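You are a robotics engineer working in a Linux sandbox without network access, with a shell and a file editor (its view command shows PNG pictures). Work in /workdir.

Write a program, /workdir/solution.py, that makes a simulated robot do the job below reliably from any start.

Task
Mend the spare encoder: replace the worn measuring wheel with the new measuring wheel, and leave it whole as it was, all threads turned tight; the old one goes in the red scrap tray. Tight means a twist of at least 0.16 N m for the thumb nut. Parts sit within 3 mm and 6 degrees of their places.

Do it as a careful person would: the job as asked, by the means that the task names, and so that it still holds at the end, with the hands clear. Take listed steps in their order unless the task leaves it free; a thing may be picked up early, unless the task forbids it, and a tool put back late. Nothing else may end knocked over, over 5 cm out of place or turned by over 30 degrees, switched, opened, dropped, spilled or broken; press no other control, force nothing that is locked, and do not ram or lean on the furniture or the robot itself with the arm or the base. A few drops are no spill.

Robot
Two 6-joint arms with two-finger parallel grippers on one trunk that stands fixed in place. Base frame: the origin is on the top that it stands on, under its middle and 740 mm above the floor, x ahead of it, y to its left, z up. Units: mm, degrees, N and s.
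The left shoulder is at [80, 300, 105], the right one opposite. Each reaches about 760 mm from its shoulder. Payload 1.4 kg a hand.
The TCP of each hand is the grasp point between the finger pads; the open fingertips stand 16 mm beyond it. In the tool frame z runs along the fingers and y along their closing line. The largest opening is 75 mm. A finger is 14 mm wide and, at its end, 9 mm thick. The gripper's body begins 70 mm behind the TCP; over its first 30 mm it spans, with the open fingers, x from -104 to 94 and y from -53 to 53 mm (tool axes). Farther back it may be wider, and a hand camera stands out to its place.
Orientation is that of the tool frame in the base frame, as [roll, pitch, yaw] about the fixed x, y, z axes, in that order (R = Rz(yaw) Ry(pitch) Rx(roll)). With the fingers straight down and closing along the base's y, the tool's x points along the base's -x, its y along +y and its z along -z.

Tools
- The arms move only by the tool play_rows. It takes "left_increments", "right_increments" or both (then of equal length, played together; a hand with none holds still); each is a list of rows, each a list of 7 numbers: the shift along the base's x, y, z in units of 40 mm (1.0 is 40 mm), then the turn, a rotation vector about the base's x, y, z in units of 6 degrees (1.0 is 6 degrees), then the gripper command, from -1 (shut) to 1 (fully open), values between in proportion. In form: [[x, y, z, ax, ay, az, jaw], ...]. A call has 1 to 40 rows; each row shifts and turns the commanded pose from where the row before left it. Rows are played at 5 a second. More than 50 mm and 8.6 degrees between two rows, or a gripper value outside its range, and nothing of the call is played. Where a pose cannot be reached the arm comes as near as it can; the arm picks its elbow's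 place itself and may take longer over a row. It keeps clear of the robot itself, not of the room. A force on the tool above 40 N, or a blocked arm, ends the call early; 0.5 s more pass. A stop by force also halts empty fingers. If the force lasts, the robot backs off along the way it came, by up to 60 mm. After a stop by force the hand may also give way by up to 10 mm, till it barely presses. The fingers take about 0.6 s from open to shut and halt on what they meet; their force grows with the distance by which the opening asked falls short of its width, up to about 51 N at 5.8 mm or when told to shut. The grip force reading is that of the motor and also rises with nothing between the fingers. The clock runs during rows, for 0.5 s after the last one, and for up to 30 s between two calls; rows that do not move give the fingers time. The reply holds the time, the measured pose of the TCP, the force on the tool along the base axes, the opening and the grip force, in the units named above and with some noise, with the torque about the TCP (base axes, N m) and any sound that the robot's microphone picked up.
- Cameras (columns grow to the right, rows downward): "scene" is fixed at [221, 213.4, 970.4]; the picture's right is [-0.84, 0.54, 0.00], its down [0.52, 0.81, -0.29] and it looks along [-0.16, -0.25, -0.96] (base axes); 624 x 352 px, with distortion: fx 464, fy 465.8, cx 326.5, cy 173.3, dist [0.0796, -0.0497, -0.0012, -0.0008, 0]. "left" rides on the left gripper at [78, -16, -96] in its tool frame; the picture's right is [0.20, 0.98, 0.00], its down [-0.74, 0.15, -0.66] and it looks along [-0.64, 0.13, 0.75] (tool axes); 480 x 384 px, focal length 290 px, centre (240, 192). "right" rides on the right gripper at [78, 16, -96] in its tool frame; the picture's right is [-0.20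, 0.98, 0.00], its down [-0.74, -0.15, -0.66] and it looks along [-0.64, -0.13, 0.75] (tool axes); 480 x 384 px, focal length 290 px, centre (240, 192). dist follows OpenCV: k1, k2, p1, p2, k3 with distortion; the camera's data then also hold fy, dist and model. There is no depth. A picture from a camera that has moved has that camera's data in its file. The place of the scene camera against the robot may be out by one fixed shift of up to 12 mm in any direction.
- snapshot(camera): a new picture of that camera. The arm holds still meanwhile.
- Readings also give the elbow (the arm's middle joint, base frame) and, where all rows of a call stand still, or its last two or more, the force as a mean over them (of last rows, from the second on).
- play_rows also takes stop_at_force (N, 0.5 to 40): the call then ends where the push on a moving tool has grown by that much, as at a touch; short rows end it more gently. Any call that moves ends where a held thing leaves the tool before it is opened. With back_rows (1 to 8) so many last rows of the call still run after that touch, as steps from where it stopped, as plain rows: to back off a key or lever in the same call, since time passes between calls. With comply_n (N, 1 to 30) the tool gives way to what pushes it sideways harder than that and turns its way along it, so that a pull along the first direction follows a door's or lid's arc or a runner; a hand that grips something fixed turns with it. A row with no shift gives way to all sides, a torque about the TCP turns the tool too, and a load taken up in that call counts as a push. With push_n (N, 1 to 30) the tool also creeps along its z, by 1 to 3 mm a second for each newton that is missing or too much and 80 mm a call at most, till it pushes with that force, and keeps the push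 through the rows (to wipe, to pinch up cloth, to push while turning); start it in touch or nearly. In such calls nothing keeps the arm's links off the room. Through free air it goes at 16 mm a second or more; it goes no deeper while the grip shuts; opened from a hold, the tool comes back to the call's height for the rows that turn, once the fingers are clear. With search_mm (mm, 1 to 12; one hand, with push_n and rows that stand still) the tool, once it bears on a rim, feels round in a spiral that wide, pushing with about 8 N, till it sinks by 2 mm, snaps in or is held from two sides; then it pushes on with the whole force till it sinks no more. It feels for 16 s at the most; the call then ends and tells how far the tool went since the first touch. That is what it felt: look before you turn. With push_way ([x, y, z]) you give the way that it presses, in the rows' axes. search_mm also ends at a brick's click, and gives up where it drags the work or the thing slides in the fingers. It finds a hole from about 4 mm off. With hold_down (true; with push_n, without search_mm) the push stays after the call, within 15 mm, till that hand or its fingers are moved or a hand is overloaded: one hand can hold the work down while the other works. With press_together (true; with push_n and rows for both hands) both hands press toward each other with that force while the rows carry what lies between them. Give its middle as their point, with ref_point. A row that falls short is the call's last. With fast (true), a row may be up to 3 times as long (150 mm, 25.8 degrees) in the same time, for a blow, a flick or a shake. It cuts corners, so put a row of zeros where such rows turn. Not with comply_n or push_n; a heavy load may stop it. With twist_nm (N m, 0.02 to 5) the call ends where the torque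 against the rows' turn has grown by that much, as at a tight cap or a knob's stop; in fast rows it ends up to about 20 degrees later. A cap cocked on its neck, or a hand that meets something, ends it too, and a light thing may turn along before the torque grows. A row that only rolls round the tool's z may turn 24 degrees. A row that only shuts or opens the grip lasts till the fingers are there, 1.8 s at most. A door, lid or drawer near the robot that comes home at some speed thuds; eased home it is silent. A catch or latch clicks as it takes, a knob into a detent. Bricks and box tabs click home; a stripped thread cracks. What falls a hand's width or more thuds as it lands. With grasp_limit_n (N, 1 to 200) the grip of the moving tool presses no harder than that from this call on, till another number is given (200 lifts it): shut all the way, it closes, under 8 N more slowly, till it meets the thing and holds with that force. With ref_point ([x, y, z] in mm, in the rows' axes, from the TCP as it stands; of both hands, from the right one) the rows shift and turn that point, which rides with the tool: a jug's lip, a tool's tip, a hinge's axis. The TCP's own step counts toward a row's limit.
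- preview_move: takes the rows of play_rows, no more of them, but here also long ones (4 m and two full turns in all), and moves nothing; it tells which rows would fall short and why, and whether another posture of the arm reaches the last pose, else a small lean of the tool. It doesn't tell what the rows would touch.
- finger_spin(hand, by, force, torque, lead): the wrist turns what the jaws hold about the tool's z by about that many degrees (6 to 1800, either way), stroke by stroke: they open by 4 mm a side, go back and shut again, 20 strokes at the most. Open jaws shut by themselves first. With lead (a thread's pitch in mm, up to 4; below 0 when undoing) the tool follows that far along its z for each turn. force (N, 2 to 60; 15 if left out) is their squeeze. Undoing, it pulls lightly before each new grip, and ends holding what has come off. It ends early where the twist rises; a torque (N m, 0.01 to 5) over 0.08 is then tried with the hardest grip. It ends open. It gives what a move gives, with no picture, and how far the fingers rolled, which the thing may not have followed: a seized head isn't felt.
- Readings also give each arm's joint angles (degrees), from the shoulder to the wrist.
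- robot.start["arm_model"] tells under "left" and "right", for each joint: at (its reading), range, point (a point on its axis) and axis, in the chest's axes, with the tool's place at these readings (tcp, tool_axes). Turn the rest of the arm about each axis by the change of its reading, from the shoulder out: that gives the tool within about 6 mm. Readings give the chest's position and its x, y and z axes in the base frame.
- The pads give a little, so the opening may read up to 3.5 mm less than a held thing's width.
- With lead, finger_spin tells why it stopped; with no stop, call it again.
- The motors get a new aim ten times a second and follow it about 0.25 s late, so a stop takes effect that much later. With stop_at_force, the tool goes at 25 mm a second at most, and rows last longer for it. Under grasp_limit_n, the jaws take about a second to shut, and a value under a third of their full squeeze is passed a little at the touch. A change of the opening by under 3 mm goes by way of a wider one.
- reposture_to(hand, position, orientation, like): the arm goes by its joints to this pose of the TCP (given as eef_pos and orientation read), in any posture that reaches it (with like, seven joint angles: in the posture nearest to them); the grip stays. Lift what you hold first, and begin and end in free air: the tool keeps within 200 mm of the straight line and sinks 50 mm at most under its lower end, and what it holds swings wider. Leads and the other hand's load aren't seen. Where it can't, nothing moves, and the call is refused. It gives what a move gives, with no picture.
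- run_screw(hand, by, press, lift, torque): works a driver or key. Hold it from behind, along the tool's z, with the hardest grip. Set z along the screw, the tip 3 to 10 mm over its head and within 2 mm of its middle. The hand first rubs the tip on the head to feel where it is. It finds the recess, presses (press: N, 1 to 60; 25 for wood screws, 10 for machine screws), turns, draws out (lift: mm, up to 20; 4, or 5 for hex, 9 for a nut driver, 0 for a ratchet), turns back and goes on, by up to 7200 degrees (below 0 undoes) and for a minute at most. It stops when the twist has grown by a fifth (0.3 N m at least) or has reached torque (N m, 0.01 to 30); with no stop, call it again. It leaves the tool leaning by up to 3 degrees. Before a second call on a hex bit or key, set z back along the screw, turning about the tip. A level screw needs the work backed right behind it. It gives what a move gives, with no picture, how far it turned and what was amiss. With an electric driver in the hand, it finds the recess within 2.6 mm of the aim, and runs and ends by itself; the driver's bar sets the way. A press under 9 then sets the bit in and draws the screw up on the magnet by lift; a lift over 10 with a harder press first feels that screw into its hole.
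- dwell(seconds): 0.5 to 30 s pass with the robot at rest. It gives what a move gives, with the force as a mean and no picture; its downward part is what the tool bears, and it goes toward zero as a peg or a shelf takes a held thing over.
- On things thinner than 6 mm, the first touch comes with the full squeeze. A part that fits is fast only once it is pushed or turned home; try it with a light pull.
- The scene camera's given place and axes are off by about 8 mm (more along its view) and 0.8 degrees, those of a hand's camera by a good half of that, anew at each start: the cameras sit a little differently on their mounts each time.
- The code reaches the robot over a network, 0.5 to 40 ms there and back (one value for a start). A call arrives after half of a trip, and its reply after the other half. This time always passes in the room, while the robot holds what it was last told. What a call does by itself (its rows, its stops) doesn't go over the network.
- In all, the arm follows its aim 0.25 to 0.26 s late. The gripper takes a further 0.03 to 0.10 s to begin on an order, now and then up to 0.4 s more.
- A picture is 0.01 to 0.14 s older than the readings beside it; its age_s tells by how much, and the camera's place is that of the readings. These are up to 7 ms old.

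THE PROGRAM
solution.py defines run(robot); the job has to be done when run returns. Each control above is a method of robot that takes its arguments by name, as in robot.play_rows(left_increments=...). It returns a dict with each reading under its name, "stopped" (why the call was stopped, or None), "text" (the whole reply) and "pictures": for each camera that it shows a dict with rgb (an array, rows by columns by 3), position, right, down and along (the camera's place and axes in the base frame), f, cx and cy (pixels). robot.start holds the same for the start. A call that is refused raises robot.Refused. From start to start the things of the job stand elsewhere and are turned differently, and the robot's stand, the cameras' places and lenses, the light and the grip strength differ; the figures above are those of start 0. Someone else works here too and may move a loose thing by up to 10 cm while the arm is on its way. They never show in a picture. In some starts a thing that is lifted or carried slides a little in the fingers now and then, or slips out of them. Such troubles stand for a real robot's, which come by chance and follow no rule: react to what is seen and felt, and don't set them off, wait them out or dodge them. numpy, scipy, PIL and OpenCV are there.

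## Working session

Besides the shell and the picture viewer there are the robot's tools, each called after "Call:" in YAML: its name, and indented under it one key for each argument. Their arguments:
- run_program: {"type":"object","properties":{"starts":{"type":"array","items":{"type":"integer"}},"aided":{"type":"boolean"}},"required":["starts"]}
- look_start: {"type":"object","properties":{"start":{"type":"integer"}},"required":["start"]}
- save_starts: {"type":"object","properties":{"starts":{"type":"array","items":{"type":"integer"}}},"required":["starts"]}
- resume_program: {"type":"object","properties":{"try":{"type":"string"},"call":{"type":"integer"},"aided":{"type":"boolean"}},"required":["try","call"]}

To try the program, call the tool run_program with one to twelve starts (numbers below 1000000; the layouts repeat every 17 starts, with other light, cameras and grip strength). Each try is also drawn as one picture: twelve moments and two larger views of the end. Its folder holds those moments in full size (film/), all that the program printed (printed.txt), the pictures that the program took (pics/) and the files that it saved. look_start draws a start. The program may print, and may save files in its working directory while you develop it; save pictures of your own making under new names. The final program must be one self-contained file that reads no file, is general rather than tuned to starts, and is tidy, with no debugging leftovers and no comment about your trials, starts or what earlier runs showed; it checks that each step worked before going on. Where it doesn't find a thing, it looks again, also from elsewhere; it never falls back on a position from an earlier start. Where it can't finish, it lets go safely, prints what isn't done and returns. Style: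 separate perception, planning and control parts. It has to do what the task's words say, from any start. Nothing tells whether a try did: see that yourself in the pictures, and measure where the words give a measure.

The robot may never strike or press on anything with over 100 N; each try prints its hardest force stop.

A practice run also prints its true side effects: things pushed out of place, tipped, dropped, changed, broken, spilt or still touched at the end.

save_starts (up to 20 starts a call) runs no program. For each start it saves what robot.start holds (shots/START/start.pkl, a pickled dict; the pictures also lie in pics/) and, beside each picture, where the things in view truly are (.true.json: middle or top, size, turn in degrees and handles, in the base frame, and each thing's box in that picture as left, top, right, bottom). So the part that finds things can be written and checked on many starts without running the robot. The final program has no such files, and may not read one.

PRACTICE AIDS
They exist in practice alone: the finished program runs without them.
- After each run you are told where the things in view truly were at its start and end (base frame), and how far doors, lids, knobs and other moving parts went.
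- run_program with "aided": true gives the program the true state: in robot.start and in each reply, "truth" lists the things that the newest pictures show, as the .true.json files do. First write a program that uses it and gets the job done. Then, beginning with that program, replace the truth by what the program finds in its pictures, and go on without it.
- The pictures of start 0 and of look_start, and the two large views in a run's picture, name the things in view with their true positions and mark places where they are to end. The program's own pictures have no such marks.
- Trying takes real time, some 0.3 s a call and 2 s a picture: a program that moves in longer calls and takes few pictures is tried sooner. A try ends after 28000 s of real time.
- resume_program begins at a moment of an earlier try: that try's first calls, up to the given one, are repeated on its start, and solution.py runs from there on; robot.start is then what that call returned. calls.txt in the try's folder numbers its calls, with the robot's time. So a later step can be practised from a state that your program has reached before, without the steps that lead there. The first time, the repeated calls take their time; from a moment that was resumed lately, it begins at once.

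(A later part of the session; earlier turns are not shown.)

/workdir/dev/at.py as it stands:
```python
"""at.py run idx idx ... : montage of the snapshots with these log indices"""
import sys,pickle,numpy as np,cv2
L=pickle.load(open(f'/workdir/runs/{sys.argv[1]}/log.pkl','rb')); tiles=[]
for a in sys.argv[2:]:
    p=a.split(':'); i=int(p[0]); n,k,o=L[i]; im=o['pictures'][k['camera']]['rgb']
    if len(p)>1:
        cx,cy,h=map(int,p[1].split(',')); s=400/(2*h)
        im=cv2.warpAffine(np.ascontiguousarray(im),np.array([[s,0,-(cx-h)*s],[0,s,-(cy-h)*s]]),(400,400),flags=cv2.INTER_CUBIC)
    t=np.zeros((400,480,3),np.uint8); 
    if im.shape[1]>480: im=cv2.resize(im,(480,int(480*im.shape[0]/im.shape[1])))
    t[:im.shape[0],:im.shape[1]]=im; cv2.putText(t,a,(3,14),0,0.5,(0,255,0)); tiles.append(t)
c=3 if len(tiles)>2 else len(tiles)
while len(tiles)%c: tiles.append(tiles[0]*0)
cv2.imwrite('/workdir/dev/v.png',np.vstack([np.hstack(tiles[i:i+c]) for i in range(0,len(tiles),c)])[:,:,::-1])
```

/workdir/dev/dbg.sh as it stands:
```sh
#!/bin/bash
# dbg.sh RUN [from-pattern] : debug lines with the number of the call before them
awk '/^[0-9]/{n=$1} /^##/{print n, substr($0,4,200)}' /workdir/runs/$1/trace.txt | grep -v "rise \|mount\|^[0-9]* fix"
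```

View /workdir/dev/v.png

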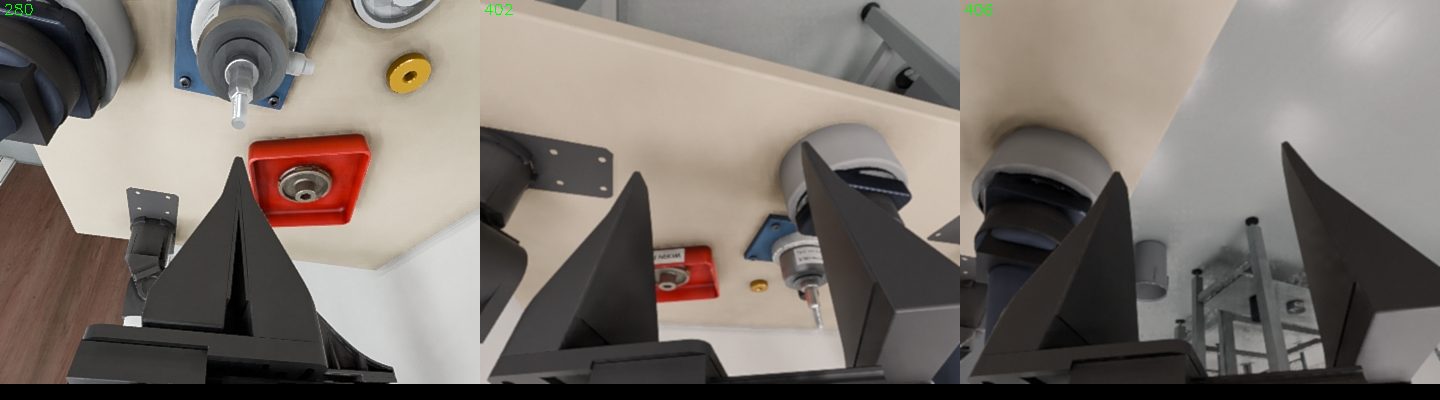

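```bash
cd /workdir && dev/dbg.sh 022_start229 | tail -n +12 | cut -c1-200; 
```

```text
150 spot washer None
153 spot washer [267.8 269.3   0. ]
164 miss [-1.   0.4  1.8  0.3  0.2  0.3] 0.0
166 Setback: the worn wheel slipped out of the fingers.
168 Setback: the right arm did not get through (stopped in row 9 (right hand): the force on the tool passed its limit at 47 N (the readings are from after the stop); the commanded pose is now the meas
175 spindle worn wheel [-0.  -0.  -0.1  0.1  0.   0. ] 1.0 45
189 miss [ 0.1 -0.8  1.3  0.1 -0.   0.4] 0.0
192 hover right [ 247.  -115.    32.4] heading 0 lean 8 rank 0
195 held worn wheel 1.0 33 [ 2.3  0.3 28.3] [-7.9 -0.6]
195 bore in hand 2.4 19.0
195 spot scrap tray [ 256.7 -116.2    0. ]
207 set down [ 257.4 -115.2   -1.7] 1
215 table worn wheel [ 254.8 -118.7   -1.6] 1 58 1.0 48
215 spot scrap tray [ 263.2 -112.7    0. ]
218 hover left [ 31.  156.   29.9] heading -60 lean 8 rank 0
221 table new wheel [ 23.4 157.   -0.7] 1 -157 0.84 74
222 hover left [ 24.9 157.5  29.6] heading -53 lean 8 rank 0
228 table new wheel [ 24.4 157.4  -0.8] 0 -25 0.89 74
231 miss [-0.4 -0.1 -0.5  0.   0.3 -0.2] 0.0
234 held new wheel 0.89 63 [ 1.5  0.  29.2] [-6.7  0.2]
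234 bore in hand -12.6 19.8
235 Drop new wheel [ 85.5  71.6 160.4]
238 Setback: the new wheel slipped out of the fingers.
241 spindle new wheel [ 0.2  0.3 -1.9 -0.1 -0.  -0. ] 0.15 12
241 spot new wheel None
244 spot new wheel [-81.9  95.5   0. ]
1211 hover right [-76.1  97.7  30. ] heading 91 lean 38 rank 29
1214 Setback: the right arm did not get through (out of reach).
1946 hover right [-80.5  96.5  30.1] heading -75 lean -10 rank 12
1949 spot new wheel None
2299 lying new wheel [(4, 70, 0), (4, 108, -180), (-2, 93, 3), (-2, 104, -179), (-5, 95, -25), (-8, 119, 169), (-11, 98, 19)] [-89.1 111.3  10.7] [np.float64(0.39)]
2299 spot new wheel None
2299 Setback: the new wheel is not where it was.
2304 spindle new wheel [ 0.2  0.5 -2.1 -0.1  0.1  0. ] 0.25 21
2304 spot new wheel None
2307 spot new wheel [68. 60.  0.]
2350 hover left [73.3 63.1 30. ] heading -61 lean 38 rank 3
2353 spot new wheel None
2437 lying new wheel [(18, 5, -173), (6, 89, 152), (5, 94, 179), (3, 84, -93), (3, 61, 135), (2, 33, 138), (1, 90, 119)] [52.1 47.2 -1.5] [np.float64(0.48)]
2593 Setback: what looks like the new wheel lies out of reach.
2596 spindle new wheel [-0.4  0.  -3.   0.1  0.1 -0. ] 0.21 17
2596 spot new wheel None
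2599 spot new wheel [-82.6 -64.9   0. ]
2964 hover left [-81.  -65.5  30.1] heading 90 lean -10 rank 26
2967 spot new wheel None
3387 lying new wheel [(7, 106, -180), (1, 72, 1), (-4, 94, -100), (-5, 85, -1), (-6, 105, -180), (-10, 102, 82), (-11, 90, 15)] [-100.8  -87.9    5.3] [np.float64(0.43)]
4201 Setback: what looks like the new wheel lies out of reach.
4204 spindle new wheel [ 0.1  0.6 -0.8 -0.3 -0.1  0. ] 0.19 16
4204 spot new wheel [ -80.4 -141.4    0. ]
4704 hover right [ -78.7 -147.3   30. ] heading -31 lean 38 rank 35
4714 spot new wheel [-88.4 -86.    0. ]
4715 hover right [-87.5 -87.1  29.9] heading 0 lean 8 rank 0
4718 spot new wheel None
4719 hover right [-87.  -86.2  29.9] heading 45 lean 8 rank 0
4722 spot new wheel None
4722 lying new wheel [(-9, 80, -179), (-9, 95, -1), (-12, 83, 180), (-17, 90, 64), (-17, 87, 106), (-18, 95, 102), (-18, 96, 161)] [-66.6 -82.5  18.2] [np.float64(0.25)]
4722 spot new wheel None
4722 Setback: the new wheel is not where it was.
4736 Setback: the right arm did not get through (no way found).
4750 Setback: the right arm did not get through (no way found).
4750 Stopped: it failed 8 times.  Not done: fit the new wheel; refit the washer; tighten the thumb nut
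4764 The right hand could not be cleared: the right arm did not get through (no way found).
4764 real time 3827
```

```bash
cd /workdir && dev/dbg.sh 022_start230 | tail -n +8 | cut -c1-200; 
```

```text
137 miss [ 0.6 -0.1  0.2 -0.1 -0.2 -0.2] 0.0
141 hover left [273.8  26.3  16.9] heading 0 lean 0 rank 0
150 set down [274.1  25.3  -1.3] 0
175 miss [-0.1  0.2  0.4  0.2 -0.1  0.4] 0.0
178 hover right [ 233.1 -163.8   33.9] heading 0 lean 8 rank 0
179 Drop worn wheel [ 233.1 -163.8  118.9]
182 Setback: the worn wheel slipped out of the fingers.
187 spindle worn wheel [-0.   0.3 -0.4 -0.1 -0.  -0. ] 0.16 7
187 spot worn wheel [ 226.9 -167.6    0. ]
188 hover left [197.4 211.4  29.9] heading -45 lean 8 rank 0
191 table new wheel [199.2 214.8  -2.5] 1 -67 0.93 78
206 hover left [200.  216.   27.8] heading -95 lean 8 rank 1
211 table new wheel [198.7 213.5  -2.7] 0 -35 0.9 73
214 miss [ 0.5  0.1  0.3 -0.  -0.  -0. ] 0.0
218 held new wheel 0.97 68 [ 2.8 -0.1 28.8] [-7.7  0.4]
218 bore in hand -0.5 23.8
220 Setback: the new wheel slipped out of the fingers.
223 spindle new wheel [-0.3  0.1 -3.1  0.   0.  -0. ] 0.17 14
223 spot new wheel None
226 spot new wheel [202. 196.   0.]
227 hover left [201.8 197.4  29.9] heading -45 lean 8 rank 0
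230 spot new wheel [202.4 202.4   0. ]
231 hover left [201.  202.1  29.9] heading 45 lean 8 rank 0
234 spot new wheel [199.8 201.3   0. ]
234 lying new wheel [(87, 1, -81), (20, 175, 100), (17, 164, 102), (17, 163, 92), (16, 164, 111), (13, 22, 136), (12, 28, -165)] [202.7 200.9  -1.7] [np.float64(0.81)]
234 lying new wheel [(178, 1, -42), (41, 171, -178), (32, 169, 169), (31, 18, 155), (28, 170, 134), (26, 22, -166), (26, 166, 137)] [202.2 201.9  -3.2] [np.float64(0.82)]
235 hover left [201.8 203.4  27.4] heading -45 lean 8 rank 0
238 table new wheel [202.3 199.4  -2.7] 1 -57 0.91 78
239 hover left [200.8 199.4  27.5] heading 39 lean 8 rank 0
245 table new wheel [202.5 200.2  -3.6] 1 -81 0.93 75
249 miss [ 0.  -0.   0.9 -0.2 -0.  -0.2] 0.0
252 held new wheel 0.97 68 [ 2.3  0.2 28.8] [-7.1 -0.6]
252 bore in hand -2.5 20.9
258 Drop tilted new wheel
259 Setback: the new wheel slipped out of the fingers.
262 spindle new wheel [ 0.1  0.3  9.9 -0.1  0.  -0. ] 0.19 16
262 spot new wheel [289. -36.   0.]
263 hover left [288.2 -34.8  29.9] heading 0 lean 8 rank 0
266 spot new wheel [284.3 -30.8   0. ]
267 hover left [284.6 -29.4  29.9] heading -45 lean 8 rank 0
270 spot new wheel [278.8 -34.1   0. ]
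270 lying new wheel [(32, 178, 48), (32, 177, 62), (32, 180, 43), (32, 178, 65), (30, 176, 45), (25, 170, 128), (17, 121, -50)] [281.1 -26.6  -0.1] [np.float64(0.72)]
270 lying new wheel [(61, 178, 12), (60, 176, 43), (60, 177, 32), (52, 177, 57), (50, 174, 69), (47, 176, 42), (36, 172, 79)] [280.1 -28.4   0.2] [np.float64(0.64)]
271 hover left [281.7 -22.   26.1] heading -51 lean 42 rank 0
274 table new wheel [280.7 -30.7  -4.2] 179 -151 0.67 31
275 hover left [282.7 -24.1  21.2] heading -50 lean 43 rank 0
281 table new wheel [279.3 -36.1  -4.2] 179 94 0.63 27
284 miss [-1.6 -1.4  0.2  0.1 -0.2 -0. ] 0.0
306 hover left [296.6 196.1  40.3] heading 103 lean -45 rank 1
321 set down [294.4 183.8 -11.9] 92
329 hover left [293.2 184.5  29.9] heading 0 lean 8 rank 0
332 spot new wheel [493. 308.   0.]
334 Setback: what looks like the new wheel lies out of reach.
337 spindle new wheel [ 0.1  0.6 -2.3 -0.2 -0.1  0. ] 0.17 14
337 spot new wheel None
340 spot new wheel [-78.3  94.7   0. ]
591 hover left [-76.2 100.5  30. ] heading 15 lean 38 rank 17
606 spot new wheel [-85.  44.   0.]
649 hover left [-88.   49.4  30. ] heading 61 lean 38 rank 3
652 spot new wheel None
918 lying new wheel [(5, 91, 22), (-4, 94, -154), (-6, 70, -4), (-7, 119, -179), (-9, 145, -167), (-9, 90, 173), (-9, 172, -146)] [-101.1   43.9   -5.9] [np.float64(0.42)]
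918 spot new wheel None
918 Setback: the new wheel is not where it was.
932 Setback: the left arm did not get through (no way found).
946 Setback: the left arm did not get through (no way found).
960 Setback: the left arm did not get through (no way found).
974 Setback: the left arm did not get through (no way found).
974 Stopped: it failed 8 times.  Not done: fit the new wheel; refit the washer; tighten the thumb nut
988 The left hand could not be cleared: the left arm did not get through (no way found).
988 real time 1167
```

```bash
cd /workdir && grep -E "^(15[3-9]|16[0-9]|17[0-5]) " runs/022_start229/trace.txt | cut -c1-420; python3 dev/at.py 022_start229 157 161 241 2304 2307 2353
```

```text
153 scene_view<wide_views<search<locate<persist scene new m [25, 147, 12] y-57 t0; clamp [264, 267, 5] y-148 t0; thumb [203, 148, 11] y-19 t0; worn  [130, 30, 78] y-90 t0
154 reaches<<genexpr><route<go<visit_encoder<reach_f every row is in reach
155 travel<_dropping_travel<go<visit_encoder<reach_f t270.5 r d[-180.6  319.3   35.2    3.   -11.9   79. ] p[125.4, 22.3, 158.5] o[179.6, 12.0, -101.9] F[-0.4, -5.6, -3.0] Mz-0.02 w39.8 g0.0 
156 look<sight_encoder<visit_encoder<reach_for_seate right new m [25, 147, 12] y-57 t0; clamp [264, 267, 5] y-148 t0; thumb [203, 148, 11] y-19 t0; worn  [130, 30, 78] y-90 t0
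157 reach_for_seated<lift_off<take<scrap<persist t272.6 r d[ -6.8   9.4 -13.   -0.4   3.9 -22.3] p[114.4, 31.9, 150.0] o[176.1, 10.3, -123.7] F[-0.3, 0.4, 0.7] Mz0.07 w39.8 g0.0 
158 _steer<lower<reach_for_seated<lift_off<take<scra t273.3 r d[  2.9   0.9 -12.   -0.3  -0.2  -0.5] p[117.7, 33.8, 138.8] o[176.3, 10.5, -124.1] F[-2.2, -0.7, 1.5] Mz0.07 w39.8 g0.0 
159 _steer<lower<reach_for_seated<lift_off<take<scra t274.0 r d[  0.6  -0.5 -12.   -0.3  -0.   -0.2] p[117.8, 32.8, 127.1] o[176.4, 10.1, -124.3] F[-1.3, 1.8, 1.7] Mz0.05 w39.8 g0.0 
160 _steer<lower<reach_for_seated<lift_off<take<scra t274.8 r d[ 0.5  0.2 -4.2 -0.  -0.1 -0.1] p[117.8, 33.6, 123.2] o[176.4, 10.1, -124.3] F[-0.3, -0.2, 1.0] Mz0.0 w39.8 g0.0 
161 look<sight_encoder<reach_for_seated<lift_off<tak right new m [25, 147, 12] y-57 t0; clamp [264, 267, 5] y-148 t0; thumb [203, 148, 11] y-19 t0; worn  [130, 30, 78] y-90 t0
162 _steer<lower<lower_round<reach_for_seated<lift_o t276.4 r d[ 1.6  1.1 -6.  -0.  -0.2 -0.4] p[120.7, 35.3, 117.6] o[176.8, 10.0, -124.7] F[-1.0, -0.3, 2.8] Mz0.05 w39.8 g0.1 
163 _steer<lower<lower_round<reach_for_seated<lift_o t277.1 r d[-0.4 -0.1 -6.   0.2 -0.1 -0.1] p[120.3, 35.8, 110.8] o[176.7, 10.1, -125.1] F[-0.2, 0.7, 1.4] Mz0.07 w39.8 g0.1 
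164 _steer<lower<lower_round<reach_for_seated<lift_o t277.9 r d[-0.1 -0.5 -5.5  0.1 -0.1  0.2] p[121.1, 34.7, 103.5] o[177.0, 10.1, -125.1] F[-0.3, 3.6, 3.6] Mz0.02 w39.8 g0.2 
165 grip<grasp<lift_off<take<scrap<persist t279.0 r d[0. 0. 0. 0. 0. 0.] p[120.0, 35.4, 103.8] o[176.5, 10.1, -125.2] F[-0.8, 3.0, 2.1] Mz0.02 w20.7 g55.5 
166 rise<lift_clear<lift_off<take<scrap<persist t281.8 r d[ 0.   0.  61.5  0.   0.   0. ] p[119.8, 33.9, 122.0] o[178.4, 5.5, -125.5] F[-4.3, -16.3, -27.8] Mz-0.27 w7.3 g56.3 
167 reaches<<genexpr><route<go<go_to_rest<use<locate every row is in reach
168 travel<_dropping_travel<go<go_to_rest<use<locate t284.1 r d[ 182.2 -329.7  -28.6   -6.3    5.1  -59.4] p[127.0, 33.3, 123.0] o[155.5, -6.1, -137.5] F[-5.6, -5.7, -4.3] Mz0.04 w10.8 g56.5 stops so far: 1, the hardest at 47 N | stopped in row 9 (right hand): the force on the tool passed its limit at 47 N (the readings are from after the stop); the commanded pose is now the measured one
169 grip<withdraw<free_hand<persist t285.2 r d[0. 0. 0. 0. 0. 0.] p[131.5, 29.4, 119.7] o[158.4, -4.9, -136.7] F[-2.4, -1.8, -3.5] Mz-0.05 w26.9 g0.1 stops so far: 1, the hardest at 47 N
170 rise<withdraw<free_hand<persist t286.8 r d[ 0.   0.  33.4  0.   0.   0. ] p[131.8, 28.3, 154.4] o[158.4, -4.8, -136.4] F[-3.1, -2.7, -3.0] Mz-0.02 w26.9 g0.1 stops so far: 1, the hardest at 47 N
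171 reaches<<genexpr><route<go<go_to_rest<use<locate every row is in reach
172 travel<_dropping_travel<go<go_to_rest<use<locate t291.0 r d[ 178.9 -328.8  -22.2  -18.7  -11.7  -46.6] p[312.9, -298.5, 132.8] o[-179.3, 2.6, 177.3] F[3.5, 1.3, 1.5] Mz-0.01 w26.9 g0.1 stops so far: 1, the hardest at 47 N
173 reaches<<genexpr><route<go<visit_encoder<locate< every row is in reach
174 travel<_dropping_travel<go<visit_encoder<locate< t295.0 l d[-180.4 -272.1   34.2   -2.9  -11.8  -91.9] p[126.6, 21.3, 165.1] o[-179.6, 15.1, 88.8] F[-0.7, 2.2, -1.5] Mz0.05 w0.1 g38.9 stops so far: 1, the hardest at 47 N
175 look<sight_encoder<visit_encoder<locate<persist left new m [25, 147, 12] y-57 t0; clamp [264, 267, 5] y-148 t0; thumb [203, 148, 11] y-19 t0; worn  [130, 30, 78] y-90 t0Traceback (most recent call last):
  File "/workdir/dev/at.py", line 5, in <module>
    p=a.split(':'); i=int(p[0]); n,k,o=L[i]; im=o['pictures'][k['camera']]['rgb']
                                                              ~^^^^^^^^^^
KeyError: 'camera'
```

```bash
cd /workdir && python3 dev/at.py 022_start229 241 244 2353; grep -E "^(241|244) " runs/022_start229/trace.txt | cut -c1-300
```

```text
241 look<sight_encoder<visit_encoder<locate<persist left new m [47, 39, 12] y-6 t0; clamp [264, 267, 5] y-148 t0; thumb [203, 148, 11] y-19 t0; worn  [248, -126, 16] y-103 t0
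244 scene_view<wide_views<search<locate<persist scene new m [47, 39, 12] y-6 t0; clamp [264, 267, 5] y-148 t0; thumb [203, 148, 11] y-19 t0; worn  [248, -126, 16] y-103 t0
```

View /workdir/dev/v.png

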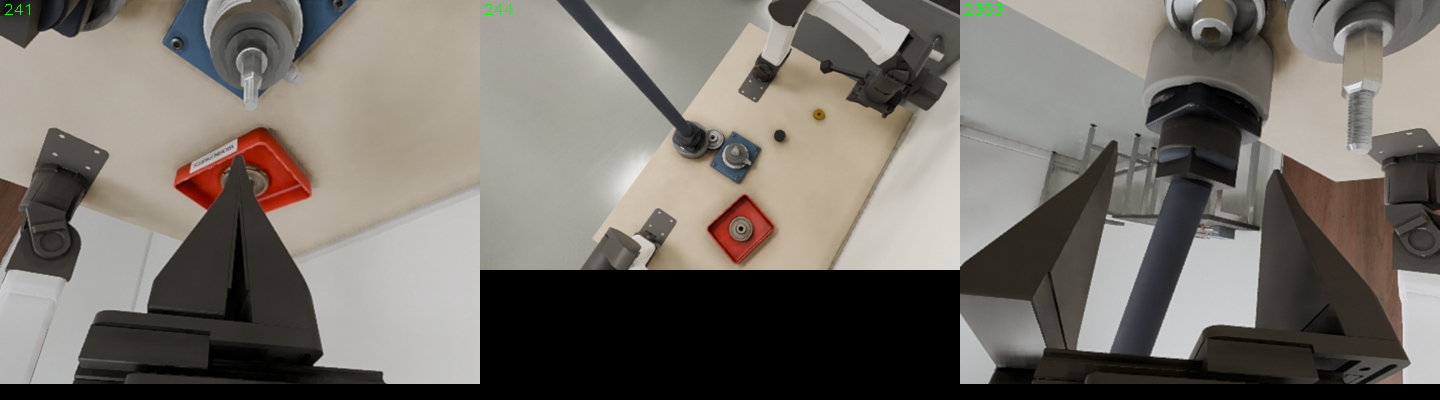

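```bash
cd /workdir && dev/dbg.sh 022_start222 | tail -n +4 | cut -c1-200; echo; dev/dbg.sh 022_start231 | tail -n +4 | cut -c1-200
```

```text
2 Plan {'x': 0, 'thumb nut': [1, True], 'new wheel': [0, False]}
10 miss [ 0.5  0.7 -0.1 -0.2 -0.2 -0. ] 0.0
106 hover left [254. 110.  22.] heading 0 lean 0 rank 0
116 set down [254.3 109.5  -5. ] 0
136 miss [-0.2  0.2  0.7  0.  -0.1 -0.1] 0.0
140 hover left [265.8  18.3  15.6] heading 0 lean 0 rank 0
149 set down [265.4  18.7  -0.8] 0
173 miss [-0.2 -0.9 -0.4 -0.  -0.   0.2] 0.0
176 hover right [ 198.8 -172.    33.9] heading -45 lean 8 rank 0
179 held worn wheel 1.0 34 [ 3.2  0.  29.3] [-8.1 -0.1]
179 bore in hand 4.5 14.8
179 spot scrap tray [ 206.7 -176.3    0. ]
191 set down [ 207.7 -175.8   -0.9] 1
199 table worn wheel [ 205.3 -178.1   -0.8] 1 84 1.0 48
199 spot scrap tray [ 206.2 -172.8    0. ]
202 hover left [199.9 206.7  29.9] heading -45 lean 8 rank 0
205 table new wheel [196.3 200.7  -3.9] 1 -92 0.93 80
206 hover left [196.5 202.2  26.4] heading -53 lean 8 rank 0
211 table new wheel [197.  200.5  -4. ] 0 -107 0.91 74
214 miss [ 0.4  0.7 -0.1 -0.1 -0.2  0. ] 0.0
218 held new wheel 0.93 65 [ 3.   0.2 29.6] [-7.6 -0.6]
218 bore in hand -1.8 17.6
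219 Drop new wheel [193.3 170.3  93.2]
222 Setback: the new wheel slipped out of the fingers.
225 spindle new wheel [-0.3  0.2 -2.8 -0.  -0.  -0. ] 0.21 17
225 spot new wheel None
228 spot new wheel [195.2 188.8   0. ]
229 hover left [194.7 190.1  29.9] heading -30 lean 8 rank 0
232 spot new wheel [191.1 189.7   0. ]
233 hover left [189.7 190.   29.9] heading 30 lean 8 rank 0
236 spot new wheel [190.6 189.    0. ]
236 lying new wheel [(80, 1, -53), (21, 174, 123), (20, 174, 114), (17, 164, 113), (14, 167, 138), (13, 162, 94), (10, 18, 179)] [192.  188.6  -1.4] [np.float64(0.76)]
236 lying new wheel [(165, 1, -46), (94, 1, -72), (39, 165, 169), (39, 165, 168), (31, 164, 166), (27, 164, 165), (25, 166, 153)] [192.4 188.5  -2. ] [np.float64(0.79)]
237 hover left [191.8 190.   28.6] heading -30 lean 8 rank 0
240 table new wheel [192.2 187.3  -1.7] 1 -68 0.95 81
241 hover left [192.2 188.8  28.6] heading -49 lean 8 rank 0
247 table new wheel [192.8 187.1  -1.6] 0 -103 0.91 75
250 miss [ 0.3 -0.2 -0.   0.2 -0.  -0.2] 0.0
254 held new wheel 0.94 67 [ 2.3  0.1 29.1] [-7.9 -0.4]
254 bore in hand 0.8 17.6
257 held new wheel 0.94 66 [ 2.4  0.1 29.1] [-8.1 -0.2]
257 bore in hand 0.4 22.7
260 held new wheel 0.94 65 [ 2.4  0.1 29.1] [-8.  -0.1]
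260 bore in hand 0.1 23.1
260 miss [ 0.1  0.8  0.3  0.3 -0.2  0.5]
275 gap -0.4 [ 0.2  0.5 49.4  0.6  0.2 -0.1]
282 spindle new wheel [ 0.  -0.1 -0.1 -0.   0.   0. ] 0.94 77
283 hover left [265.4  18.7  17.3] heading 0 lean 0 rank 0
286 table washer [266.3  20.4   0.6] 0 109 0.96 46
287 hover left [266.4  20.4  18. ] heading 0 lean 0 rank 0
292 table washer [266.2  20.1   0.8] 0 61 0.98 47
298 miss [-0.8  0.1  1.2  0.1  0.  -0.2] 7.4
309 held washer 1.0 28 [-3.7  0.1 17. ] [0.6 0. ]
312 held washer 0.96 26 [-3.8  0.  17.2] [0.6 0.3]
314 held washer 1.0 27 [-3.9 -0.  17.3] [0.7 0.4]
314 miss [-1.3  0.   1.   0.5 -0.8 -0. ]
324 gap -0.6 [-0.3  0.3 25.7  0.7  0.4 -0. ]
330 spindle washer [-0.3 -0.3 -0.4 -0.1 -0.   0. ] 0.94 45
331 hover left [254.3 109.5  22. ] heading 0 lean 0 rank 0
334 table thumb nut [251.8 113.6   0.8] 0 162 0.9 43
335 hover left [251.8 113.5  22.9] heading 0 lean 0 rank 0
340 table thumb nut [252.  112.5   0.8] 0 132 0.94 45
343 miss [ 0.1 -0.5  1.8  0.1 -0.  -0.1] 0.0
347 held thumb nut 0.94 30 [-0.5 -0.  20.3] [ 0.2 -0.3]
353 Drop tilted thumb nut
354 Setback: the thumb nut slipped out of the fingers.
357 spindle thumb nut [-0.1  0.1 -2.7 -0.  -0.  -0. ] 0.07 3
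357 spot thumb nut None
360 spot thumb nut None
361 spot thumb nut None
365 spot thumb nut None
366 spot thumb nut None
370 spot thumb nut None
371 spot thumb nut None
375 spot thumb nut None
376 spot thumb nut None
393 spot thumb nut None
397 spot thumb nut None
398 spot thumb nut None
402 spot thumb nut [279.  98.   0.]
405 hover left [279.  98.  22.] heading 0 lean 0 rank 0
408 spot thumb nut None
409 hover left [279.  98.  22.] heading -45 lean 0 rank 0
412 spot thumb nut None
412 lying thumb nut [(-13, 35, -135), (-13, 35, 135), (-13, 35, 180), (-13, 0, 0), (-13, 35, 90), (-14, 90, 150), (-14, 35, 45)] [303.1  88.6  -0. ] [np.float64(0.01)]
412 spot thumb nut None
412 Setback: the thumb nut is not where it was.
415 spindle thumb nut [ 0.1  0.   0.3 -0.   0.  -0. ] 0.08 4
415 spot thumb nut [ -63.4 -157.5    0. ]
518 hover right [ -63.4 -157.5   22. ] heading 75 lean 0 rank 7
523 spot thumb nut None
524 hover right [ -63.4 -157.5   22. ] heading 30 lean 0 rank 0
527 spot thumb nut None
527 lying thumb nut [(-11, 33, 55), (-11, 34, -54), (-12, 33, 137), (-12, 34, -141), (-12, 0, -55), (-12, 34, 89), (-12, 35, 0)] [ -40.5 -141.2    0. ] [np.float64(0.05)]
527 spot thumb nut None
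527 Setback: the thumb nut is not where it was.
530 Setback: the right arm did not get through (stopped in row 8 (right hand): the arm was blocked; the commanded pose is now the measured one).
535 spindle thumb nut [-0.4 -0.4  1.9  0.1 -0.1  0. ] 0.1 5
535 spot thumb nut [ 226. -178.    0.]
538 hover right [ 226. -178.   22.] heading 0 lean 0 rank 0
541 spot thumb nut None
542 hover right [ 226. -178.   22.] heading -45 lean 0 rank 0
545 spot thumb nut None
545 lying thumb nut [(9, 43, -40), (6, 43, 85), (5, 42, 42), (4, 41, 5), (2, 173, -108), (2, 34, -164), (2, 6, 135)] [ 207.3 -185.3    6.3] [np.float64(0.49)]
545 lying thumb nut [(11, 44, 45), (10, 42, -3), (9, 44, 87), (8, 35, -168), (8, 45, -37), (5, 4, 145), (-5, 81, -34)] [ 208.9 -172.     5. ] [np.float64(0.45)]
545 spot thumb nut None
545 Setback: the thumb nut is not where it was.
550 spindle thumb nut [ 0.1  0.1 -2.  -0.   0.  -0. ] 0.1 5
550 spot thumb nut [-41.2 -83.6   0. ]
1148 hover right [-41.8 -89.7  22.9] heading -31 lean 38 rank 4
1158 spot thumb nut None
1229 hover right [-45.9 -87.5  22.9] heading -77 lean 38 rank 5
1232 spot thumb nut None
1232 lying thumb nut [(-12, 35, -45), (-12, 90, -150), (-12, 91, -90), (-13, 35, 180), (-13, 90, -120), (-13, 35, -90), (-13, 35, -135)] [ -6.7 -59.1  -0. ] [np.float64(0.03)]
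1232 spot thumb nut None
1232 Setback: the thumb nut is not where it was.
1238 spindle thumb nut [-0.1  0.2 -3.2 -0.  -0.  -0. ] 0.1 5
1238 spot thumb nut [-22.7 -74.    0. ]
1691 hover right [-23.8 -80.1  22.9] heading -31 lean 38 rank 0
1696 spot thumb nut None
1781 hover right [-27.7 -77.5  22.9] heading -76 lean 38 rank 6
1784 spot thumb nut None
1784 lying thumb nut [(-9, 93, -37), (-9, 27, 33), (-10, 28, 102), (-10, 42, 87), (-11, 33, -132), (-11, 91, -121), (-11, 84, -154)] [  9.7 -44.5   9.1] [np.float64(0.16)]
1784 spot thumb nut None
1784 Setback: the thumb nut is not where it was.
1787 Setback: the right arm did not get through (stopped in row 5 (right hand): the arm was blocked; the commanded pose is now the measured one).
1787 Stopped: it failed 8 times.  Not done: tighten the thumb nut
1789 real time 1725

2 Plan {'x': 0, 'new wheel': [0, True], 'thumb nut': [0, True]}
11 miss [-0.5 -0.  -0.4 -0.1  0.1  0.2] 0.0
107 hover left [214. 130.  22.] heading 0 lean 0 rank 0
113 Drop tilted thumb nut
114 Setback: the thumb nut slipped out of the fingers.
117 spindle thumb nut [ 0.  -0.1  1.2  0.1  0.  -0. ] 0.17 7
117 spot thumb nut [ 10.4 -72.4   0. ]
128 miss [ 0.  -0.2  0.3 -0.2 -0.1 -0.2] 0.0
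132 hover left [214.1 129.9  16.9] heading 0 lean 0 rank 0
141 set down [214.3 129.4  -2.8] 0
163 miss [-0.3  0.6  0.6  0.2  0.1  0.1] 0.0
166 hover right [ 238.7 -128.7   33.4] heading 0 lean 8 rank 0
169 held worn wheel 1.0 34 [ 2.4  0.  29.3] [-7.7  0. ]
169 bore in hand -0.2 18.6
169 spot scrap tray [ 235.2 -121.9    0. ]
180 set down [ 234.8 -122.     1.3] 0
188 table worn wheel [ 233.6 -123.3    1.6] 0 121 1.0 48
188 spot scrap tray [ 238.  -119.3    0. ]
191 hover left [160.1 226.4  29.9] heading -61 lean 8 rank 0
194 table new wheel [161.2 224.9  -3.3] 1 -61 0.89 75
209 hover left [161.6 226.4  26.9] heading -76 lean 8 rank 1
214 table new wheel [161.8 224.6  -3.1] 0 -111 0.91 73
217 miss [ 0.8  0.5  0.5  0.1 -0.  -0.2] 0.0
221 held new wheel 0.91 63 [ 2.6 -0.2 28.8] [-8.2  0.3]
221 bore in hand -1.8 19.4
227 Drop tilted new wheel
228 Setback: the new wheel slipped out of the fingers.
231 spindle new wheel [ 0.2  0.6 -1.5 -0.3  0.1 -0. ] 0.21 17
231 spot new wheel [200.2 106.3   0. ]
232 hover left [201.  107.4  29.9] heading -75 lean 8 rank 0
235 spot new wheel [194.2 106.7   0. ]
236 hover left [192.9 106.2  29.9] heading 75 lean 8 rank 0
239 spot new wheel [193.  109.2   0. ]
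239 lying new wheel [(76, 13, -129), (40, 20, -129), (13, 146, 171), (13, 145, 150), (11, 168, 55), (10, 92, -65), (7, 91, -175)] [194.3 107.   -2.8] [np.float64(0.76)]
239 lying new wheel [(155, 12, -126), (119, 13, -126), (31, 170, 60), (30, 27, -107), (22, 150, -11), (21, 144, 151), (19, 146, 165)] [192.1 107.8  -1.7] [np.float64(0.78)]
240 hover left [191.6 107.   35.5] heading -73 lean 6 rank 0
243 table new wheel [192.9 106.   -2.5] 13 -129 0.73 74
244 hover left [192.2 105.1  34.9] heading -75 lean 5 rank 0
249 table new wheel [193.3 106.2  -2.7] 13 -128 0.7 62
252 miss [ 0.4 -0.3  0.2 -0.  -0.   0.2] 0.0
256 held new wheel 0.81 57 [ 5.9  0.1 29.8] [-16.8  -0.4]
256 bore in hand 15.7 23.7
259 held new wheel 0.94 66 [ 5.8  0.1 29.7] [-16.5  -0.8]
259 bore in hand -1.8 20.4
263 held new wheel 0.93 65 [ 5.9  0.1 29.7] [-16.6  -0.4]
263 bore in hand -0.4 20.0
263 miss [ 0.4  0.2  1.3  0.1 -0.1 -0.2]
277 gap -0.1 [-0.4 -0.5 49.2  0.5  0.2 -0. ]
284 spindle new wheel [ 0.  -0.1 -0.1  0.  -0.  -0. ] 0.91 73
285 hover left [214.3 129.4  17.3] heading 0 lean 0 rank 0
288 table washer [210.4 133.7  -0.2] 0 94 0.96 46
289 hover left [210.4 133.7  17.1] heading 0 lean 0 rank 0
294 table washer [210.6 133.6  -0.7] 0 72 0.98 47
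298 miss [-0.8  0.   3.2 -0.  -0.2  0.2] 0.0
302 held washer 1.0 29 [ 0.9 -0.2 13.8] [ 0.1 -0.3]
305 held washer 0.83 25 [ 0.7 -0.3 14.1] [-1. -0.]
308 held washer 0.83 25 [ 0.1 -0.5 14.9] [-0.5  1.1]
308 miss [-0.1  0.6  4.2 -0.1 -1.7  0. ]
318 gap -0.2 [-0.3 -0.4 25.2  0.5  0.3 -0.1]
324 spindle washer [-0.2  0.8  0.4 -0.4 -0.2 -0. ] 0.96 46
536 Setback: what looks like the thumb nut lies out of reach.
539 spindle thumb nut [-0.  -0.2 10.1  0.1  0.  -0. ] 0.23 11
539 spot thumb nut [ 255. -124.    0.]
652 hover left [ 255. -124.   22.] heading 60 lean 0 rank 8
655 spot thumb nut None
782 hover left [ 255. -124.   22.] heading 105 lean 0 rank 9
785 spot thumb nut None
785 lying thumb nut [(8, 41, 81), (7, 38, -35), (7, 42, -83), (6, 39, 47), (5, 39, -7), (5, 37, -136), (5, 152, -2)] [ 238.6 -118.8    7.4] [np.float64(0.47)]
785 lying thumb nut [(13, 41, -31), (13, 41, -82), (12, 39, -10), (10, 35, -134), (6, 177, -147), (4, 39, 86), (3, 151, 2)] [ 247.5 -131.     2.1] [np.float64(0.44)]
785 spot thumb nut None
785 Setback: the thumb nut is not where it was.
788 spindle thumb nut [ 0.5  0.3  9.  -0.1  0.1 -0. ] 0.1 5
788 spot thumb nut [ -70.8 -195.6    0. ]
832 hover right [ -70.8 -195.6   22. ] heading 60 lean 0 rank 2
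848 spot thumb nut None
849 hover right [ -70.8 -195.6   22. ] heading -45 lean 0 rank 0
852 spot thumb nut None
852 lying thumb nut [(-13, 35, 90), (-13, 35, -90), (-13, 35, 180), (-13, 35, 0), (-13, 35, 135), (-13, 35, -45), (-13, 35, 45)] [ -68.4 -170.2   -0. ] [np.float64(0.01)]
852 spot thumb nut None
852 Setback: the thumb nut is not where it was.
858 spindle thumb nut [ 0.3 -0.1 -0.3  0.1  0.1 -0. ] 0.12 6
858 spot thumb nut [ -34.7 -107.3    0. ]
1089 hover left [ -33.4 -108.5   23. ] heading 60 lean -10 rank 16
1098 spot thumb nut None
1420 lying thumb nut [(-13, 0, 0), (-13, 35, -135), (-13, 35, 135), (-13, 35, 45), (-13, 35, 90), (-13, 35, 180), (-14, 35, -90)] [ -15.9 -130.     0. ] [np.float64(0.01)]
1420 spot thumb nut None
1420 Setback: the thumb nut is not where it was.
1425 spindle thumb nut [-0.4 -0.4  9.1  0.1 -0.1  0. ] 0.19 9
1425 spot thumb nut None
1428 spot thumb nut None
1429 spot thumb nut None
1433 spot thumb nut None
1434 spot thumb nut None
1438 spot thumb nut None
1439 spot thumb nut None
1443 spot thumb nut None
1444 spot thumb nut None
1461 spot thumb nut None
1465 spot thumb nut None
1466 spot thumb nut None
1470 spot thumb nut None
1471 spot thumb nut None
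1475 spot thumb nut None
1476 spot thumb nut None
1484 spot thumb nut [-31.  69.   0.]
2145 Setback: what looks like the thumb nut lies out of reach.
2148 spindle thumb nut [ 0.2 -0.1 10.2  0.   0.1  0. ] 0.15 7
2148 spot thumb nut None
2151 spot thumb nut None
2152 spot thumb nut None
2156 spot thumb nut None
2157 spot thumb nut None
2161 spot thumb nut None
2162 spot thumb nut None
2166 spot thumb nut None
2167 spot thumb nut None
2184 spot thumb nut None
2188 spot thumb nut None
2189 spot thumb nut None
2193 spot thumb nut None
2194 spot thumb nut None
2198 spot thumb nut None
2199 spot thumb nut None
2203 spot thumb nut None
2204 spot thumb nut None
2204 Setback: the thumb nut is nowhere to be seen.
2210 spindle thumb nut [ 0.4  0.2  0.7 -0.1  0.1  0. ] 0.12 6
2210 spot thumb nut [ 254. -123.    0.]
2309 hover left [ 254. -123.   22.] heading -60 lean 0 rank 7
2312 spot thumb nut [ 255. -128.    0.]
2425 hover left [ 255. -128.   22.] heading -105 lean 0 rank 8
2428 spot thumb nut [ 254. -127.    0.]
2428 lying thumb nut [(8, 43, 104), (8, 39, -8), (8, 41, 33), (8, 37, -51), (6, 38, 178), (5, 84, 34), (3, 43, -78)] [ 241.6 -133.1    3.9] [np.float64(0.49)]
2428 lying thumb nut [(12, 44, 106), (11, 42, 30), (11, 39, -13), (9, 39, -54), (7, 34, -179), (6, 43, -76), (1, 22, 129)] [ 249.4 -124.     8. ] [np.float64(0.38)]
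2428 spot thumb nut [173.5 -30.5   0. ]
2428 Setback: the thumb nut is not where it was.
2431 hover left [173.5 -30.5  22. ] heading 0 lean 0 rank 0
2434 spot thumb nut None
2435 hover left [173.5 -30.5  22. ] heading -45 lean 0 rank 0
2438 spot thumb nut None
2438 lying thumb nut [(5, 39, 35), (5, 40, 174), (5, 86, 175), (5, 44, 152), (5, 86, 88), (4, 71, -3), (4, 39, 113)] [153.4 -17.9   3.5] [np.float64(0.6)]
2438 spot thumb nut None
2438 Setback: the thumb nut is not where it was.
2438 Stopped: it failed 8 times.  Not done: tighten the thumb nut
2442 real time 2021
```

```bash
cd /workdir && python3 dev/at.py 022_start222 360 360:390,130,60 365 1428 2>/dev/null || python3 dev/at.py 022_start222 360 360:390,130,60 365 370 375 ; cp dev/v.png dev/v1.png; grep -E "^(360|365) " runs/022_start222/trace.txt | cut -c1-300; grep -E "^(117|1428) " runs/022_start231/trace.txt | cut -c1-300; python3 dev/at.py 022_start231 117 1428 1428:390,130,60; grep -E "^(52[7-9]|53[0-3]|178[4-9]) " runs/022_start222/trace.txt | cut -c1-330
```

```text
360 scene_view<wide_views<search<locate<persist scene new m [130, 30, 78] y-29 t0; clamp [129, 30, 95] y-97 t0; thumb [98, 240, 11] y118 t180; worn  [203, -200, 16] y-157 t0
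365 look<wide_views<search<locate<persist left new m [130, 30, 78] y-29 t0; clamp [129, 30, 95] y-97 t0; thumb [98, 240, 11] y118 t180; worn  [203, -200, 16] y-157 t0
117 look<sight_encoder<visit_encoder<locate<persist left new m [165, 234, 12] y-80 t0; clamp [130, 30, 95] y-90 t0; thumb [90, 245, 13] y-45 t39; worn  [130, 30, 78] y-90 t0
1428 scene_view<wide_views<search<locate<persist scene new m [130, 30, 78] y29 t0; clamp [130, 31, 95] y-102 t0; thumb [90, 245, 13] y-45 t39; worn  [244, -117, 16] y-109 t0
527 look<study<take_from_table<take<fasten<persist right new m [130, 30, 78] y-29 t0; clamp [129, 30, 95] y-97 t0; thumb [98, 240, 11] y118 t180; worn  [203, -200, 16] y-157 t0
528 reaches<<genexpr><route<go<go_to_rest<persist right hand would fall short: row 4, 5, 6, 7, 8, 9, 10, 11, 12, 13, 14, 15, 16, 17, 18 (row 4: the arm would meet the robot's body; short by 20.0 mm and 8.0 degrees; another posture of the arm reaches 
529 reaches<<genexpr><route<go<go_to_rest<persist every row is in reach
530 travel<_dropping_travel<go<go_to_rest<persist t533.9 r d[ 362.5 -128.7   44.9   -1.3    0.6 -161.8] p[24.2, -155.9, 88.9] o[176.6, -0.9, -50.7] F[0.8, -0.7, 0.7] Mz0.01 w74.5 g0.0 the right forearm leant on something, up to 19 N | stops so far: 1 | stopped in row 8 (right hand): the arm was blocked; the commanded pose is now
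531 reaches<<genexpr><route<go<go_to_rest<persist every row is in reach
532 travel<_dropping_travel<go<go_to_rest<persist t540.0 r d[ 271.2 -153.    41.7    0.2    0.3 -130.8] p[292.9, -309.5, 129.4] o[177.3, -0.9, 179.5] F[-6.0, 1.5, -3.9] Mz0.08 w74.5 g0.0 stops so far: 1
533 reaches<<genexpr><route<go<visit_encoder<locate< every row is in reach
1784 look<study<take_from_table<take<fasten<persist right new m [130, 30, 78] y-29 t0; clamp [129, 30, 95] y-97 t0; thumb [98, 240, 11] y118 t180; worn  [203, -200, 16] y-157 t0
1785 reaches<<genexpr><route<go<go_to_rest<persist right hand would fall short: row 2, 3, 4, 5, 6, 7, 8, 9, 10, 11, 12, 13 (row 2: the arm would meet the robot's body; short by 12.0 mm and 9.0 degrees; another posture of the arm reaches the last pose)
1786 reaches<<genexpr><route<go<go_to_rest<persist every row is in reach
1787 travel<_dropping_travel<go<go_to_rest<persist t640.5 r d[ 326.6 -208.6   44.    -1.4   35.2  -33.8] p[21.9, -98.7, 90.9] o[178.9, 28.9, -158.2] F[1.5, -1.2, 1.1] Mz0.0 w74.5 g0.1 the right forearm leant on something, up to 13 N | stops so far: 2 | stopped in row 5 (right hand): the arm was blocked; the commanded pose is now
1788 reaches<<genexpr><route<go<go_to_rest<clear_off every row is in reach
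1789 travel<_dropping_travel<go<go_to_rest<clear_off t644.7 r d[ 273.3 -210.1   39.7   -7.3   28.9  -23. ] p[291.8, -308.7, 127.7] o[177.5, -0.8, 178.6] F[-4.3, 0.3, -2.8] Mz-0.03 w74.5 g0.0 the right forearm leant on something, up to 10 N | stops so far: 2
```

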